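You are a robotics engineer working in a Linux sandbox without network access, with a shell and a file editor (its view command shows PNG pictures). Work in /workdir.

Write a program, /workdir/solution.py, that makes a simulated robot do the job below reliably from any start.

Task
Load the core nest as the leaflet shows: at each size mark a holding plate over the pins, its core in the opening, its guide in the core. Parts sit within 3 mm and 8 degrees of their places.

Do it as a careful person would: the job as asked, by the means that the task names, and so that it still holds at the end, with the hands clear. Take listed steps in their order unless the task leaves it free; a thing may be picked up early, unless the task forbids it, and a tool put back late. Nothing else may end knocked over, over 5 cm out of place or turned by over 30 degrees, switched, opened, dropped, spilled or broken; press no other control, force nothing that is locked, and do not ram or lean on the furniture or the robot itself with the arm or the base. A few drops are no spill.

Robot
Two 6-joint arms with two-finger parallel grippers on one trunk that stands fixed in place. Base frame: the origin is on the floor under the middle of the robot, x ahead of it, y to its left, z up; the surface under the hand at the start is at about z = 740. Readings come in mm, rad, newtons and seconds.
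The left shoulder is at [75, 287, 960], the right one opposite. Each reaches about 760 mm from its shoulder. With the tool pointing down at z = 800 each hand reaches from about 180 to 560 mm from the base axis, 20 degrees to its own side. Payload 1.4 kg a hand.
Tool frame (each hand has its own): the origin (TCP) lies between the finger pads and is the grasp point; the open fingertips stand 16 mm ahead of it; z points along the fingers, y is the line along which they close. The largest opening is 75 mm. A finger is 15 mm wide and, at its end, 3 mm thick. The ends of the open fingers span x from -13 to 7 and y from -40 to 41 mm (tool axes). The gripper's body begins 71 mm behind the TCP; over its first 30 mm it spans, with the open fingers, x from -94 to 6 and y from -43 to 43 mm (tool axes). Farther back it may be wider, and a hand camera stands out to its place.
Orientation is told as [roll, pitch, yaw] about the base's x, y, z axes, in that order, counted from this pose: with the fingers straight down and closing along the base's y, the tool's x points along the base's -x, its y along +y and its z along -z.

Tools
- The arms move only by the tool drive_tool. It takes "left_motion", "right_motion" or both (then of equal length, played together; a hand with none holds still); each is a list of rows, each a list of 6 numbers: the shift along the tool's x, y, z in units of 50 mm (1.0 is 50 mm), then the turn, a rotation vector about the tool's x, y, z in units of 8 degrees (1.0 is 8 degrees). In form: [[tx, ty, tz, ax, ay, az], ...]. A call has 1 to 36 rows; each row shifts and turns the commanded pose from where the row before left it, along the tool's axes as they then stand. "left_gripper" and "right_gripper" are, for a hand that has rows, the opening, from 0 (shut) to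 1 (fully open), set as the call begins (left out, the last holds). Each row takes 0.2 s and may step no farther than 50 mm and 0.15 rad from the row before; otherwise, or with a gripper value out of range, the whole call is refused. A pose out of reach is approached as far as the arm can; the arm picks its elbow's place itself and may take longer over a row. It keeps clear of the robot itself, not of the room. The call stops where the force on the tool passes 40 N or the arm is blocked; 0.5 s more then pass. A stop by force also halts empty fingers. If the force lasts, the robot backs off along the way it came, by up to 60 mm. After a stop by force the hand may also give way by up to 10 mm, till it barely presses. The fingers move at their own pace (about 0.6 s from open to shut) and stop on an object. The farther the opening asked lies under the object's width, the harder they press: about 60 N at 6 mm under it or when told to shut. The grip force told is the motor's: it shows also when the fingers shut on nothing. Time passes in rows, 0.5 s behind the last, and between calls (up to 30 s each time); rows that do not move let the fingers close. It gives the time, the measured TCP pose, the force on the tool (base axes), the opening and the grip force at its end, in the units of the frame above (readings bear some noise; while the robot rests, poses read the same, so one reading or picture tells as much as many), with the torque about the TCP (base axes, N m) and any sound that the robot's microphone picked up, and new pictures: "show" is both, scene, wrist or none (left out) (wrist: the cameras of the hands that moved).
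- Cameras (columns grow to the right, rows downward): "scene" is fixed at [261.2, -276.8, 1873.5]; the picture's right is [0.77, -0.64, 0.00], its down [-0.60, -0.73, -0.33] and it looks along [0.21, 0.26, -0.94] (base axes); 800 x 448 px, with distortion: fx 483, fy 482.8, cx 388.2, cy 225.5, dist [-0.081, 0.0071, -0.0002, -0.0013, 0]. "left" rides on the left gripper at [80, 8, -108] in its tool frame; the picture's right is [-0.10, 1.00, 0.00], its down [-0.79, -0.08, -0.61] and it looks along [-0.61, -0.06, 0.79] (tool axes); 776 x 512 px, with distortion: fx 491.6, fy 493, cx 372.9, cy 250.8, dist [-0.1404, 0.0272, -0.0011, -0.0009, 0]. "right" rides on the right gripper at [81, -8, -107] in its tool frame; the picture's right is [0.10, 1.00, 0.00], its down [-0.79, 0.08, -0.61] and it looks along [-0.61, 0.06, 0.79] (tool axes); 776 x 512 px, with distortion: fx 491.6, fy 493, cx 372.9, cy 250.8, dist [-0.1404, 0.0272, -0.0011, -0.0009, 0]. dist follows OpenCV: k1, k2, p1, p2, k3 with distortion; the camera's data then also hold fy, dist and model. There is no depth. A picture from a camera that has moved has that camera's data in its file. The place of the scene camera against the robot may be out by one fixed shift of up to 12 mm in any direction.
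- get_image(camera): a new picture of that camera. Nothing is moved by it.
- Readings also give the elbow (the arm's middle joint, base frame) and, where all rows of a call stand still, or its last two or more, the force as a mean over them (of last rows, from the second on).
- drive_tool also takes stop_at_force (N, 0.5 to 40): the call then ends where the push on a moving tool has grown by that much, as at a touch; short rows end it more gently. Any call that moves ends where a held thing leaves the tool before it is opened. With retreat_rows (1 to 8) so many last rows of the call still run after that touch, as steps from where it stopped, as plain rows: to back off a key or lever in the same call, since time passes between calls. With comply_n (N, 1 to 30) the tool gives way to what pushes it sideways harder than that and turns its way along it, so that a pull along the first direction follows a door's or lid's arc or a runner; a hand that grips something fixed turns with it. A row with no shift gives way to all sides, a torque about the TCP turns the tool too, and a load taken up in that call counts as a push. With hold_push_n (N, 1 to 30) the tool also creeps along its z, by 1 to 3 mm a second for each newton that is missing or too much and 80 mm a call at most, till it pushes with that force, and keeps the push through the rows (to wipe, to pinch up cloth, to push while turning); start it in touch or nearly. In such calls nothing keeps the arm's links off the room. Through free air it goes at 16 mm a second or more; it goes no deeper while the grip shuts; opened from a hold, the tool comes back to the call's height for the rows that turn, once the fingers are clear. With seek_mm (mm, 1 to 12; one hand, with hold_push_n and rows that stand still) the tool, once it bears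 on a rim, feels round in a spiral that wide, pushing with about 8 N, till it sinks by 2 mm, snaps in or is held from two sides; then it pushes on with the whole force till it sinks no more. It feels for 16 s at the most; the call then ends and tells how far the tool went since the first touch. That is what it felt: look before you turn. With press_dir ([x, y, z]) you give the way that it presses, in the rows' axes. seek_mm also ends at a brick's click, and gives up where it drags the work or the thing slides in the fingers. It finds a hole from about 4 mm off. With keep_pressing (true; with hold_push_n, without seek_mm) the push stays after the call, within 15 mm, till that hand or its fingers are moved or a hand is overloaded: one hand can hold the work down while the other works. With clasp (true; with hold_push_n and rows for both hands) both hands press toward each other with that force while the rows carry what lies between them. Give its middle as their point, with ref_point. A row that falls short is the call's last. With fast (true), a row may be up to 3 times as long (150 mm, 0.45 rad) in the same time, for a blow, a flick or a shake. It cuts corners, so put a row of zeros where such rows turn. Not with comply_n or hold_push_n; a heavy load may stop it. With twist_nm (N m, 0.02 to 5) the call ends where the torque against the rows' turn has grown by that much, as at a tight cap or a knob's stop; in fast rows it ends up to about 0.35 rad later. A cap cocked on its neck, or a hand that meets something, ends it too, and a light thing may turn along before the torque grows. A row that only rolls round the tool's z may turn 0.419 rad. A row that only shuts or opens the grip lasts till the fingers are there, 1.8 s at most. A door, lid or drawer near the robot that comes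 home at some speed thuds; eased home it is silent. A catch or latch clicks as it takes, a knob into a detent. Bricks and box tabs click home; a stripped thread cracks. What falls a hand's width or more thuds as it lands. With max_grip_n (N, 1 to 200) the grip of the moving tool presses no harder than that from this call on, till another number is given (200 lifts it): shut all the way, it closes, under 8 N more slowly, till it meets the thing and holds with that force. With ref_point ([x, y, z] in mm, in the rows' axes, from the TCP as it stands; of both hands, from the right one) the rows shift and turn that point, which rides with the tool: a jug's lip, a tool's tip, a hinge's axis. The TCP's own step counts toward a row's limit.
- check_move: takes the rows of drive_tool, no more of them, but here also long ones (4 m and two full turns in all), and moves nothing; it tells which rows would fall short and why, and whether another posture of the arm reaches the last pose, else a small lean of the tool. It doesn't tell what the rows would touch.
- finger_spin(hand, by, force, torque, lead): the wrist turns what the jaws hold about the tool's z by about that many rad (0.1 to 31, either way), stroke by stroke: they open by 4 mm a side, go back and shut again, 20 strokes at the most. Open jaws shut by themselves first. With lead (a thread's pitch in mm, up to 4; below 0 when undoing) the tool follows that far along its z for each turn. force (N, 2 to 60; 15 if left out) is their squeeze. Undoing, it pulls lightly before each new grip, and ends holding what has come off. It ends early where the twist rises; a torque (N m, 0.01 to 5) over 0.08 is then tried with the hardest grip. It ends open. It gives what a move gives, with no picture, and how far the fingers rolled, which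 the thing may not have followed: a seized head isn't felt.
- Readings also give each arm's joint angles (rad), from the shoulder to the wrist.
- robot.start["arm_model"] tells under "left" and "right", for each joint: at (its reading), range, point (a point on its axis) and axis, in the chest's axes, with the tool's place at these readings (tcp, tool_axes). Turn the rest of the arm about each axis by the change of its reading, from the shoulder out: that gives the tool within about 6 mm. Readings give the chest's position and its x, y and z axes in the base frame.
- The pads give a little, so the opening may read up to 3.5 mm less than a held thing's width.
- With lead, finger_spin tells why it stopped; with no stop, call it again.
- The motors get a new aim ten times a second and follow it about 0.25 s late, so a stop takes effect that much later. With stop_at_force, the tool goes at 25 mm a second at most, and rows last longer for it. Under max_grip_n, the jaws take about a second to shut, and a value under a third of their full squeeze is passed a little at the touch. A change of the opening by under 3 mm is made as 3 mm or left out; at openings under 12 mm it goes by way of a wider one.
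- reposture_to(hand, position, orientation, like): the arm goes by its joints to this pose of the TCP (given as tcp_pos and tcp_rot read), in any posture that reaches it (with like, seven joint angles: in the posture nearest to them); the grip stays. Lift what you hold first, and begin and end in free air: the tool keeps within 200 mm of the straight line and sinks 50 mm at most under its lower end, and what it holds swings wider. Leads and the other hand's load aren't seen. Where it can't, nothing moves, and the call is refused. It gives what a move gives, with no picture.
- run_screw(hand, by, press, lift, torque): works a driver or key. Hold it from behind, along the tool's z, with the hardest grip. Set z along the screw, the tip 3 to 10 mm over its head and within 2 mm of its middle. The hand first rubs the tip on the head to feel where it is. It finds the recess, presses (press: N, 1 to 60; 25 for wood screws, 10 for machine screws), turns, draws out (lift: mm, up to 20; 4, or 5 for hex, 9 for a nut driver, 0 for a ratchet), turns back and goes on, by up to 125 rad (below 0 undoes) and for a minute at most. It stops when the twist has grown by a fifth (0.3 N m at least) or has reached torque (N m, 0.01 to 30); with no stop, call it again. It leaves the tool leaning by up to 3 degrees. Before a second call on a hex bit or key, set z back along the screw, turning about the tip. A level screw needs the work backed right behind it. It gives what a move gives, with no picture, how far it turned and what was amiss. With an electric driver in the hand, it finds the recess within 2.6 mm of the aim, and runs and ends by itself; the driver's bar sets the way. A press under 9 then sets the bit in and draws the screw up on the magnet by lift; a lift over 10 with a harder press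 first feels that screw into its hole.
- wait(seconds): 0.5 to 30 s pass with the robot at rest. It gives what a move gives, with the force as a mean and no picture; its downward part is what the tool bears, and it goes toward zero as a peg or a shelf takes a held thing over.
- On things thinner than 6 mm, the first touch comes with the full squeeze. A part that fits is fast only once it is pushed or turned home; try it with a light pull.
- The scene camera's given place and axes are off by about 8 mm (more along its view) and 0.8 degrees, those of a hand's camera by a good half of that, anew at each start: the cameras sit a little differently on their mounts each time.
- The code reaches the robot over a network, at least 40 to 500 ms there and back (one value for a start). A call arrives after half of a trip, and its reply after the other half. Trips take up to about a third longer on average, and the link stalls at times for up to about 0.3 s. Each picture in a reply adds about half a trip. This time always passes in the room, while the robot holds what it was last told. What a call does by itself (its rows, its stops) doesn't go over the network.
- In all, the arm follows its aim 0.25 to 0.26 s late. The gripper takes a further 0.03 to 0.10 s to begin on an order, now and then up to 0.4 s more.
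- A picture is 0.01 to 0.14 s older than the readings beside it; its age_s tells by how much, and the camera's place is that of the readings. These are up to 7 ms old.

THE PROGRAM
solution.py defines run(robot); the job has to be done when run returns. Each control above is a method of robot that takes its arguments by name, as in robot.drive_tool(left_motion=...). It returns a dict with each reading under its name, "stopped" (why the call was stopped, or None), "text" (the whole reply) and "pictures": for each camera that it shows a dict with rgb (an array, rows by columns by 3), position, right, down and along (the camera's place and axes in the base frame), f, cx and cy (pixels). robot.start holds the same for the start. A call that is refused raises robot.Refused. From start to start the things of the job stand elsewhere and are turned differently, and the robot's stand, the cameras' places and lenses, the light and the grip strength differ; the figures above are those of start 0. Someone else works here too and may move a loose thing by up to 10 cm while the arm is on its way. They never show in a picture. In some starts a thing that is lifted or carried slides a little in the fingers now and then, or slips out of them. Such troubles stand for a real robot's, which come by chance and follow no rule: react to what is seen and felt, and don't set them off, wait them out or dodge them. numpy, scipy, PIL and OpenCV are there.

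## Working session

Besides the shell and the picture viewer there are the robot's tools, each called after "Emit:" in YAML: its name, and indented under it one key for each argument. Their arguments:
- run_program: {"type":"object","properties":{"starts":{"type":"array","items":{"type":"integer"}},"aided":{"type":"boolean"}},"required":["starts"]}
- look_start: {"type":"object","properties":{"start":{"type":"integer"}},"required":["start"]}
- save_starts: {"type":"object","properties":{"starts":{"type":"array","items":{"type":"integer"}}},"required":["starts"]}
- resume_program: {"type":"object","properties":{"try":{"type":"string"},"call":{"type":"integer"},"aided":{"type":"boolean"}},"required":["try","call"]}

Start 0 reads:
time: 0.0
left_tcp_pos: [260.0, 81.0, 1018.4]
left_tcp_rot: [-0.012, 0.0, -0.002]
left_wrist_force: [-0.3, -0.1, 0.2]
left_torque: [0.01, 0.04, 0.0]
left_width: 75.0
left_grip_force: 0.0
left_joint angles: [0.728, 0.218, 0.0, 1.429, 1.485, 1.562, 0.726]
left_elbow: [117.9, 249.0, 1218.0]
right_tcp_pos: [231.1, -494.2, 1029.5]
right_tcp_rot: [-0.017, -0.004, -0.003]
right_wrist_force: [0.3, 0.4, 0.1]
right_torque: [-0.01, -0.01, 0.01]
right_width: 75.0
right_grip_force: 0.0
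right_joint angles: [-0.728, 0.07, 0.0, 1.555, 1.501, 1.581, -0.724]
right_elbow: [89.0, -326.0, 1223.0]
chest position: [-0.1, -0.0, 959.8]
chest axes: [[1.0, -0.0004, 0.0], [0.0004, 1.0, 0.0], [0.0, 0.0, 1.0]]
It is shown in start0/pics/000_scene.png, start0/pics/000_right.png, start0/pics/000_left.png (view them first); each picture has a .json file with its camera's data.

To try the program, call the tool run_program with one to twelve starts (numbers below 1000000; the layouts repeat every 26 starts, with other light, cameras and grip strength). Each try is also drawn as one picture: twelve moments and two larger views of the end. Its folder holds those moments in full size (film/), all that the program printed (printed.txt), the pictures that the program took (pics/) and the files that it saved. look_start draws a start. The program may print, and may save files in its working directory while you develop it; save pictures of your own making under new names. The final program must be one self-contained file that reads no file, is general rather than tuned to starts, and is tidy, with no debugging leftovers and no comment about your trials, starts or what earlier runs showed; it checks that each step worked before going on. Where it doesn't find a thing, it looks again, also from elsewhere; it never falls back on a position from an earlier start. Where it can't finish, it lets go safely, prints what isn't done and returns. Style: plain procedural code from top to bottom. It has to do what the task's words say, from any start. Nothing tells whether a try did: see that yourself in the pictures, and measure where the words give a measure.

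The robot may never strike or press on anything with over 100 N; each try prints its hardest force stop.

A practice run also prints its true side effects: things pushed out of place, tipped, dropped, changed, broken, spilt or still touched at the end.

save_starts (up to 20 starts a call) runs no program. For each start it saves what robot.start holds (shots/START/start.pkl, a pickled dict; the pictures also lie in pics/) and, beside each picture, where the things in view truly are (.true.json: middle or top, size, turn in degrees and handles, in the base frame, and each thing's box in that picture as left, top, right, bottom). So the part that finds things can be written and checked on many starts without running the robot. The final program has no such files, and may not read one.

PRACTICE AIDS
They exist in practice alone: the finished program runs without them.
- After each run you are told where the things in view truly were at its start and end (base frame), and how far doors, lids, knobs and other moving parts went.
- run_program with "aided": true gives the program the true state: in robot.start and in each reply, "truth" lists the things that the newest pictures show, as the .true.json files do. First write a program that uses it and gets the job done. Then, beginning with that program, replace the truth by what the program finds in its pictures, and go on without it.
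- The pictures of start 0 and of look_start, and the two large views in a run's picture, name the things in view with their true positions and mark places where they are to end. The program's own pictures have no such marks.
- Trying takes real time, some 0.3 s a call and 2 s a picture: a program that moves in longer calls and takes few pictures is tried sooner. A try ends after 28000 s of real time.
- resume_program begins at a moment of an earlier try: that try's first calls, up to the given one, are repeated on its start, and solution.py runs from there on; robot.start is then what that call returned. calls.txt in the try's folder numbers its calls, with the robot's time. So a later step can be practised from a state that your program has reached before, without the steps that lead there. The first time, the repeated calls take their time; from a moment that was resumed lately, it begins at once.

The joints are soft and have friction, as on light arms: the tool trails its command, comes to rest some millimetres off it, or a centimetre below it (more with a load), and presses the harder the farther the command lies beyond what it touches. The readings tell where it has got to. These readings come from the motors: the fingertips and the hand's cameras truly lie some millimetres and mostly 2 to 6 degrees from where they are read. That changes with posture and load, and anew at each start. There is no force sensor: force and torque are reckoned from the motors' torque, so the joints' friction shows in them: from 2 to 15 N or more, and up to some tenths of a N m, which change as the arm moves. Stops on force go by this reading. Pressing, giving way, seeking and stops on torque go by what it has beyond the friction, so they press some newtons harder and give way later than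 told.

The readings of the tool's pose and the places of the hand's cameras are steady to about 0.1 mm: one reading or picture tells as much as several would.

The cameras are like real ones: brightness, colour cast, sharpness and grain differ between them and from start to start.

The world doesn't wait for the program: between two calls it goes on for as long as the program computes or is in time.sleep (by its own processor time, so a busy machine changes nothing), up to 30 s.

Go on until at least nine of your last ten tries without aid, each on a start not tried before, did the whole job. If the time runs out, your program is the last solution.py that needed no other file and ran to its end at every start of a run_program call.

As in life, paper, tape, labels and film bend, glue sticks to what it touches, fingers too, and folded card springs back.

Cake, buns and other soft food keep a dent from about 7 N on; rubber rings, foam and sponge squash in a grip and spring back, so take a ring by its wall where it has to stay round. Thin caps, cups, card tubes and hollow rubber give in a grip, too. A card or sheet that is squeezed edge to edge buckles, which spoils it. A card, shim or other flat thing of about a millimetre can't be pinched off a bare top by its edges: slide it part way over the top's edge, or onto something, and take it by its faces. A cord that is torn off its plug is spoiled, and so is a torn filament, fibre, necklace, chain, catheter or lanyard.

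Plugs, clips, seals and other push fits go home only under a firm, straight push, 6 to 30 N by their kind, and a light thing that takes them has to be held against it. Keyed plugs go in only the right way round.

```bash
cd /workdir; ls -laR . | head -50; cat start0/pics/*.json; nproc; free -g; python3 -c "import cv2, scipy, numpy; print(cv2.__version__, scipy.__version__, numpy.__version__)"
```

```text
.:
total 16
drwxr-xr-x  4 agent agent 4096 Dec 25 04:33 .
drwxr-xr-x 22 root  root  4096 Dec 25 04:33 ..
drwxr-xr-x  2 agent agent 4096 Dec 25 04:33 pics
drwxr-xr-x  3 agent agent 4096 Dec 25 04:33 start0

./pics:
total 8
drwxr-xr-x 2 agent agent 4096 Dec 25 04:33 .
drwxr-xr-x 4 agent agent 4096 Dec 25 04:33 ..

./start0:
total 12
drwxr-xr-x 3 agent agent 4096 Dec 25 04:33 .
drwxr-xr-x 4 agent agent 4096 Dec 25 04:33 ..
drwxr-xr-x 2 agent agent 4096 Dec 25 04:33 pics

./start0/pics:
total 1456
drwxr-xr-x 2 agent agent   4096 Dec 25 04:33 .
drwxr-xr-x 3 agent agent   4096 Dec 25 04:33 ..
-rw-r--r-- 1 agent agent    275 Jan  1  1970 000_left.json
-rw-r--r-- 1 agent agent 504819 Jan  1  1970 000_left.png
-rw-r--r-- 1 agent agent    278 Jan  1  1970 000_right.json
-rw-r--r-- 1 agent agent 469049 Jan  1  1970 000_right.png
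-rw-r--r-- 1 agent agent    275 Jan  1  1970 000_scene.json
-rw-r--r-- 1 agent agent 491497 Jan  1  1970 000_scene.png
{"position": [179.8, 89.6, 1125.2], "right": [0.101, 0.9948, -0.0115], "down": [0.7863, -0.0727, 0.6136], "along": [0.6096, -0.071, -0.7896], "f": 491.6, "cx": 372.9, "cy": 250.8, "fy": 493.0, "dist": [-0.1404, 0.0272, -0.0011, -0.0009, 0], "model": "radial", "age_s": 0.035}{"position": [150.4, -499.6, 1136.1], "right": [-0.0923, 0.9956, -0.0184], "down": [0.7852, 0.0842, 0.6136], "along": [0.6124, 0.0421, -0.7894], "f": 491.6, "cx": 372.9, "cy": 250.8, "fy": 493.0, "dist": [-0.1404, 0.0272, -0.0011, -0.0009, 0], "model": "radial", "age_s": 0.036}{"position": [261.2, -276.8, 1873.5], "right": [0.7705, -0.6374, 0.0], "down": [-0.6012, -0.7268, -0.3322], "along": [0.2117, 0.256, -0.9432], "f": 483.0, "cx": 388.2, "cy": 225.5, "fy": 482.8, "dist": [-0.081, 0.0071, -0.0002, -0.0013, 0], "model": "radial", "age_s": 0.094}2
               total        used        free      shared  buff/cache   available
Mem:               3           0           3           0           0           3
Swap:              0           0           0
4.12.0 1.16.1 2.3.5
```

View /workdir/start0/pics/000_scene.png

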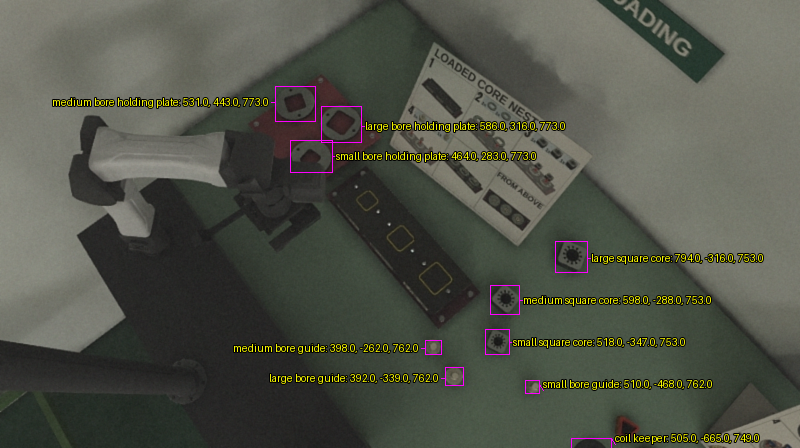

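View /workdir/start0/pics/000_right.png

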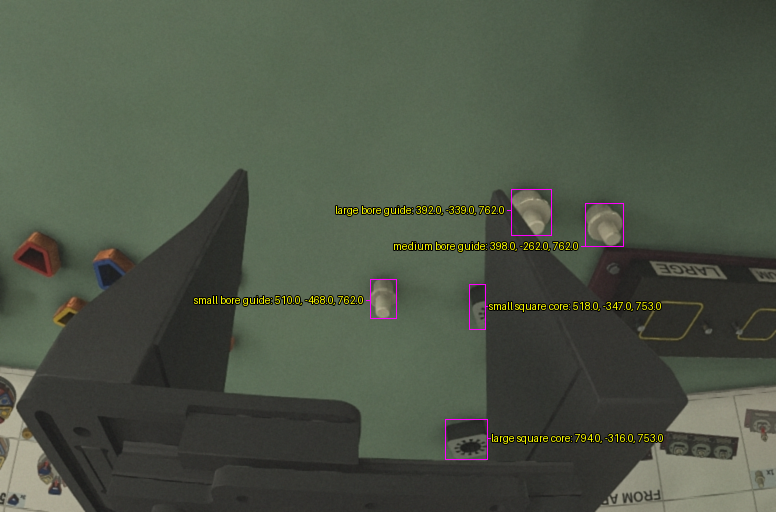

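View /workdir/start0/pics/000_left.png

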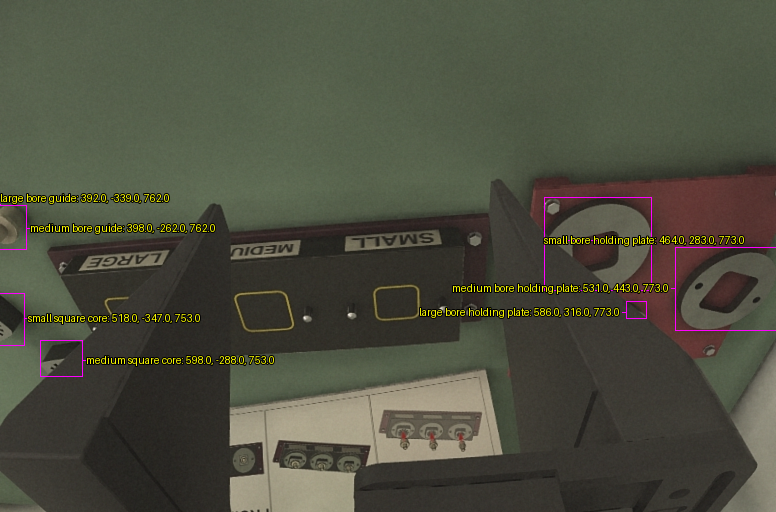

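Emit:
save_starts:
  starts: [0,1,2,3,4,5,6,7,8,9,10,11,12,13,14,15,16,17,18,19]

```text
shots/0: start.pkl, pics/000_scene.true.json, pics/000_right.true.json, pics/000_left.true.json
shots/1: start.pkl, pics/000_scene.true.json, pics/000_right.true.json, pics/000_left.true.json
shots/2: start.pkl, pics/000_scene.true.json, pics/000_right.true.json, pics/000_left.true.json
shots/3: start.pkl, pics/000_scene.true.json, pics/000_right.true.json, pics/000_left.true.json
shots/4: start.pkl, pics/000_scene.true.json, pics/000_right.true.json, pics/000_left.true.json
shots/5: start.pkl, pics/000_scene.true.json, pics/000_right.true.json, pics/000_left.true.json
shots/6: start.pkl, pics/000_scene.true.json, pics/000_right.true.json, pics/000_left.true.json
shots/7: start.pkl, pics/000_scene.true.json, pics/000_right.true.json, pics/000_left.true.json
shots/8: start.pkl, pics/000_scene.true.json, pics/000_right.true.json, pics/000_left.true.json
shots/9: start.pkl, pics/000_scene.true.json, pics/000_right.true.json, pics/000_left.true.json
shots/10: start.pkl, pics/000_scene.true.json, pics/000_right.true.json, pics/000_left.true.json
shots/11: start.pkl, pics/000_scene.true.json, pics/000_right.true.json, pics/000_left.true.json
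shots/12: start.pkl, pics/000_scene.true.json, pics/000_right.true.json, pics/000_left.true.json
shots/13: start.pkl, pics/000_scene.true.json, pics/000_right.true.json, pics/000_left.true.json
shots/14: start.pkl, pics/000_scene.true.json, pics/000_right.true.json, pics/000_left.true.json
shots/15: start.pkl, pics/000_scene.true.json, pics/000_right.true.json, pics/000_left.true.json
shots/16: start.pkl, pics/000_scene.true.json, pics/000_right.true.json, pics/000_left.true.json
shots/17: start.pkl, pics/000_scene.true.json, pics/000_right.true.json, pics/000_left.true.json
shots/18: start.pkl, pics/000_scene.true.json, pics/000_right.true.json, pics/000_left.true.json
shots/19: start.pkl, pics/000_scene.true.json, pics/000_right.true.json, pics/000_left.true.json
```

Emit:
save_starts:
  starts: [20,21,22,23,24,25,26,27,28,29,30,31,32,33,34,35,36,37,38,39]

```text
shots/20: start.pkl, pics/000_scene.true.json, pics/000_right.true.json, pics/000_left.true.json
shots/21: start.pkl, pics/000_scene.true.json, pics/000_right.true.json, pics/000_left.true.json
shots/22: start.pkl, pics/000_scene.true.json, pics/000_right.true.json, pics/000_left.true.json
shots/23: start.pkl, pics/000_scene.true.json, pics/000_right.true.json, pics/000_left.true.json
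shots/24: start.pkl, pics/000_scene.true.json, pics/000_right.true.json, pics/000_left.true.json
shots/25: start.pkl, pics/000_scene.true.json, pics/000_right.true.json, pics/000_left.true.json
shots/26: start.pkl, pics/000_scene.true.json, pics/000_right.true.json, pics/000_left.true.json
shots/27: start.pkl, pics/000_scene.true.json, pics/000_right.true.json, pics/000_left.true.json
shots/28: start.pkl, pics/000_scene.true.json, pics/000_right.true.json, pics/000_left.true.json
shots/29: start.pkl, pics/000_scene.true.json, pics/000_right.true.json, pics/000_left.true.json
shots/30: start.pkl, pics/000_scene.true.json, pics/000_right.true.json, pics/000_left.true.json
shots/31: start.pkl, pics/000_scene.true.json, pics/000_right.true.json, pics/000_left.true.json
shots/32: start.pkl, pics/000_scene.true.json, pics/000_right.true.json, pics/000_left.true.json
shots/33: start.pkl, pics/000_scene.true.json, pics/000_right.true.json, pics/000_left.true.json
shots/34: start.pkl, pics/000_scene.true.json, pics/000_right.true.json, pics/000_left.true.json
shots/35: start.pkl, pics/000_scene.true.json, pics/000_right.true.json, pics/000_left.true.json
shots/36: start.pkl, pics/000_scene.true.json, pics/000_right.true.json, pics/000_left.true.json
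shots/37: start.pkl, pics/000_scene.true.json, pics/000_right.true.json, pics/000_left.true.json
shots/38: start.pkl, pics/000_scene.true.json, pics/000_right.true.json, pics/000_left.true.json
shots/39: start.pkl, pics/000_scene.true.json, pics/000_right.true.json, pics/000_left.true.json
```

```bash
cd /workdir; ls shots/0 shots/0/pics; cat shots/0/pics/000_scene.true.json; echo; python3 -c "
import pickle
s=pickle.load(open('shots/0/start.pkl','rb'))
for k,v in s.items():
    if k=='pictures':
        for c,p in v.items(): print(c,{a:(b if a!='rgb' else b.shape) for a,b in p.items()})
    else: print(k,':',v)
"
```

```text
shots/0:
pics
start.pkl

shots/0/pics:
000_left.json
000_left.png
000_left.true.json
000_right.json
000_right.png
000_right.true.json
000_scene.json
000_scene.png
000_scene.true.json
{"time_s": 0.0, "things": [{"name": "small bore holding plate", "centre": [464.0, 283.0, 773.0], "size": [104.0, 104.0, 10.0], "yaw": -78.0, "tilt": 0, "foot_top_z": [768.0, 778.0], "box": [290, 140, 332, 172]}, {"name": "small square core", "centre": [518.0, -347.0, 753.0], "size": [42.0, 42.0, 26.0], "yaw": 23.0, "tilt": 0, "foot_top_z": [740.0, 766.0], "box": [485, 329, 509, 354]}, {"name": "small bore guide", "centre": [510.0, -468.0, 762.0], "size": [28.0, 28.0, 44.0], "yaw": -125.0, "tilt": 0, "foot_top_z": [740.0, 784.0], "box": [525, 380, 539, 393]}, {"name": "medium bore holding plate", "centre": [531.0, 443.0, 773.0], "size": [104.0, 104.0, 10.0], "yaw": -110.0, "tilt": 0, "foot_top_z": [768.0, 778.0], "box": [275, 86, 315, 121]}, {"name": "medium square core", "centre": [598.0, -288.0, 753.0], "size": [50.0, 50.0, 26.0], "yaw": 8.0, "tilt": 0, "foot_top_z": [740.0, 766.0], "box": [490, 285, 519, 314]}, {"name": "medium bore guide", "centre": [398.0, -262.0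, 762.0], "size": [33.0, 33.0, 44.0], "yaw": -110.0, "tilt": 0, "foot_top_z": [740.0, 784.0], "box": [425, 340, 441, 354]}, {"name": "large bore holding plate", "centre": [586.0, 316.0, 773.0], "size": [104.0, 104.0, 10.0], "yaw": -74.0, "tilt": 0, "foot_top_z": [768.0, 778.0], "box": [321, 106, 361, 142]}, {"name": "large square core", "centre": [794.0, -316.0, 753.0], "size": [58.0, 58.0, 26.0], "yaw": 25.0, "tilt": 0, "foot_top_z": [740.0, 766.0], "box": [555, 241, 587, 272]}, {"name": "large bore guide", "centre": [392.0, -339.0, 762.0], "size": [38.0, 38.0, 44.0], "yaw": -56.0, "tilt": 0, "foot_top_z": [740.0, 784.0], "box": [445, 367, 463, 385]}, {"name": "coil keeper", "centre": [505.0, -665.0, 749.0], "size": [84.0, 84.0, 18.0], "yaw": -90.0, "tilt": 0, "foot_top_z": [740.0, 758.0], "box": [571, 438, 611, 472]}]}
stopped : None
text : time: 0.0
left_tcp_pos: [260.0, 81.0, 1018.4]
left_tcp_rot: [-0.012, 0.0, -0.002]
left_wrist_force: [-0.3, -0.1, 0.2]
left_torque: [0.01, 0.04, 0.0]
left_width: 75.0
left_grip_force: 0.0
left_joint angles: [0.728, 0.218, 0.0, 1.429, 1.485, 1.562, 0.726]
left_elbow: [117.9, 249.0, 1218.0]
right_tcp_pos: [231.1, -494.2, 1029.5]
right_tcp_rot: [-0.017, -0.004, -0.003]
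right_wrist_force: [0.3, 0.4, 0.1]
right_torque: [-0.01, -0.01, 0.01]
right_width: 75.0
right_grip_force: 0.0
right_joint angles: [-0.728, 0.07, 0.0, 1.555, 1.501, 1.581, -0.724]
right_elbow: [89.0, -326.0, 1223.0]
chest position: [-0.1, -0.0, 959.8]
chest axes: [[1.0, -0.0004, 0.0], [0.0004, 1.0, 0.0], [0.0, 0.0, 1.0]]
time : 0.0
left_tcp_pos : [260.0, 81.0, 1018.4]
left_tcp_rot : [-0.012, 0.0, -0.002]
left_wrist_force : [-0.3, -0.1, 0.2]
left_torque : [0.01, 0.04, 0.0]
left_width : 75.0
left_grip_force : 0.0
left_joint angles : [0.728, 0.218, 0.0, 1.429, 1.485, 1.562, 0.726]
left_elbow : [117.9, 249.0, 1218.0]
right_tcp_pos : [231.1, -494.2, 1029.5]
right_tcp_rot : [-0.017, -0.004, -0.003]
right_wrist_force : [0.3, 0.4, 0.1]
right_torque : [-0.01, -0.01, 0.01]
right_width : 75.0
right_grip_force : 0.0
right_joint angles : [-0.728, 0.07, 0.0, 1.555, 1.501, 1.581, -0.724]
right_elbow : [89.0, -326.0, 1223.0]
chest position : [-0.1, -0.0, 959.8]
chest axes : [[1.0, -0.0004, 0.0], [0.0004, 1.0, 0.0], [0.0, 0.0, 1.0]]
scene {'position': array([ 261.2, -276.8, 1873.5]), 'right': array([ 0.7705, -0.6374,  0.    ]), 'down': array([-0.6012, -0.7268, -0.3322]), 'along': array([ 0.2117,  0.256 , -0.9432]), 'f': 483.0, 'cx': 388.2, 'cy': 225.5, 'fy': 482.8, 'dist': array([-0.081 ,  0.0071, -0.0002, -0.0013,  0.    ]), 'model': 'radial', 'age_s': 0.094, 'rgb': (448, 800, 3)}
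right {'position': array([ 150.4, -499.6, 1136.1]), 'right': array([-0.0923,  0.9956, -0.0184]), 'down': array([0.7852, 0.0842, 0.6136]), 'along': array([ 0.6124,  0.0421, -0.7894]), 'f': 491.6, 'cx': 372.9, 'cy': 250.8, 'fy': 493.0, 'dist': array([-0.1404,  0.0272, -0.0011, -0.0009,  0.    ]), 'model': 'radial', 'age_s': 0.036, 'rgb': (512, 776, 3)}
left {'position': array([ 179.8,   89.6, 1125.2]), 'right': array([ 0.101 ,  0.9948, -0.0115]), 'down': array([ 0.7863, -0.0727,  0.6136]), 'along': array([ 0.6096, -0.071 , -0.7896]), 'f': 491.6, 'cx': 372.9, 'cy': 250.8, 'fy': 493.0, 'dist': array([-0.1404,  0.0272, -0.0011, -0.0009,  0.    ]), 'model': 'radial', 'age_s': 0.035, 'rgb': (512, 776, 3)}
arm_model : {'left': {'at': [0.72745, 0.21834, 0.0, 1.42995, 1.48562, 1.56224, 0.72536], 'range': [[-2.58309, 3.01942], [-1.53589, 2.05949], [0.0, 0.0], [0.03491, 3.05433], [-1.53589, 1.53589], [0.03491, 3.10669], [-2.05949, 2.05949]], 'point': [[60.0, 300.0, -40.9], [74.9, 286.7, 0.0], [74.9, 286.7, 0.0], [117.6, 248.6, 257.7], [303.6, 83.1, 298.6], [333.5, 56.5, 224.9], [304.0, 82.4, 189.3]], 'axis': [[0.0, 0.0, -1.0], [0.6649, 0.7469, 0.0], [0.0, 0.0, 0.0], [0.6649, 0.7469, 0.0], [0.6649, 0.7469, 0.0], [0.7469, -0.6649, 0.0076], [0.0, 0.0114, 0.9999]], 'slides': [False, False, False, False, False, False, False], 'tcp': [260.0, 81.0, 58.3], 'tool_axes': [[-1.0, 0.0021, 0.0], [0.0021, 0.9999, -0.0114], [0.0, -0.0114, -0.9999]]}, 'right': {'at': [-0.72763, 0.07069, 0.0, 1.55491, 1.50186, 1.58197, -0.72414], 'range': [[-2.58309, 3.01942], [-1.53589, 2.05949], [0.0, 0.0], [0.03491, 3.05433], [-1.53589, 1.53589], [0.03491, 3.10669], [-2.05949, 2.05949]], 'point': [[60.0, -300.0, -40.9], [75.0, -313.3, 0.0], [75.0, -313.3, 0.0], [88.9, -325.7, 263.3], [274.0, -490.6, 309.8], [304.2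, -517.6, 236.4], [274.9, -491.9, 200.6]], 'axis': [[0.0, 0.0, 1.0], [0.6651, 0.7467, 0.0], [0.0, 0.0, 0.0], [0.6651, 0.7467, 0.0], [0.6651, 0.7467, 0.0], [-0.7466, 0.6651, -0.0142], [0.0032, -0.0178, -0.9998]], 'slides': [False, False, False, False, False, False, False], 'tcp': [231.3, -494.1, 69.4], 'tool_axes': [[-1.0, 0.0036, -0.0032], [0.0037, 0.9998, -0.0178], [0.0032, -0.0178, -0.9998]]}}
```

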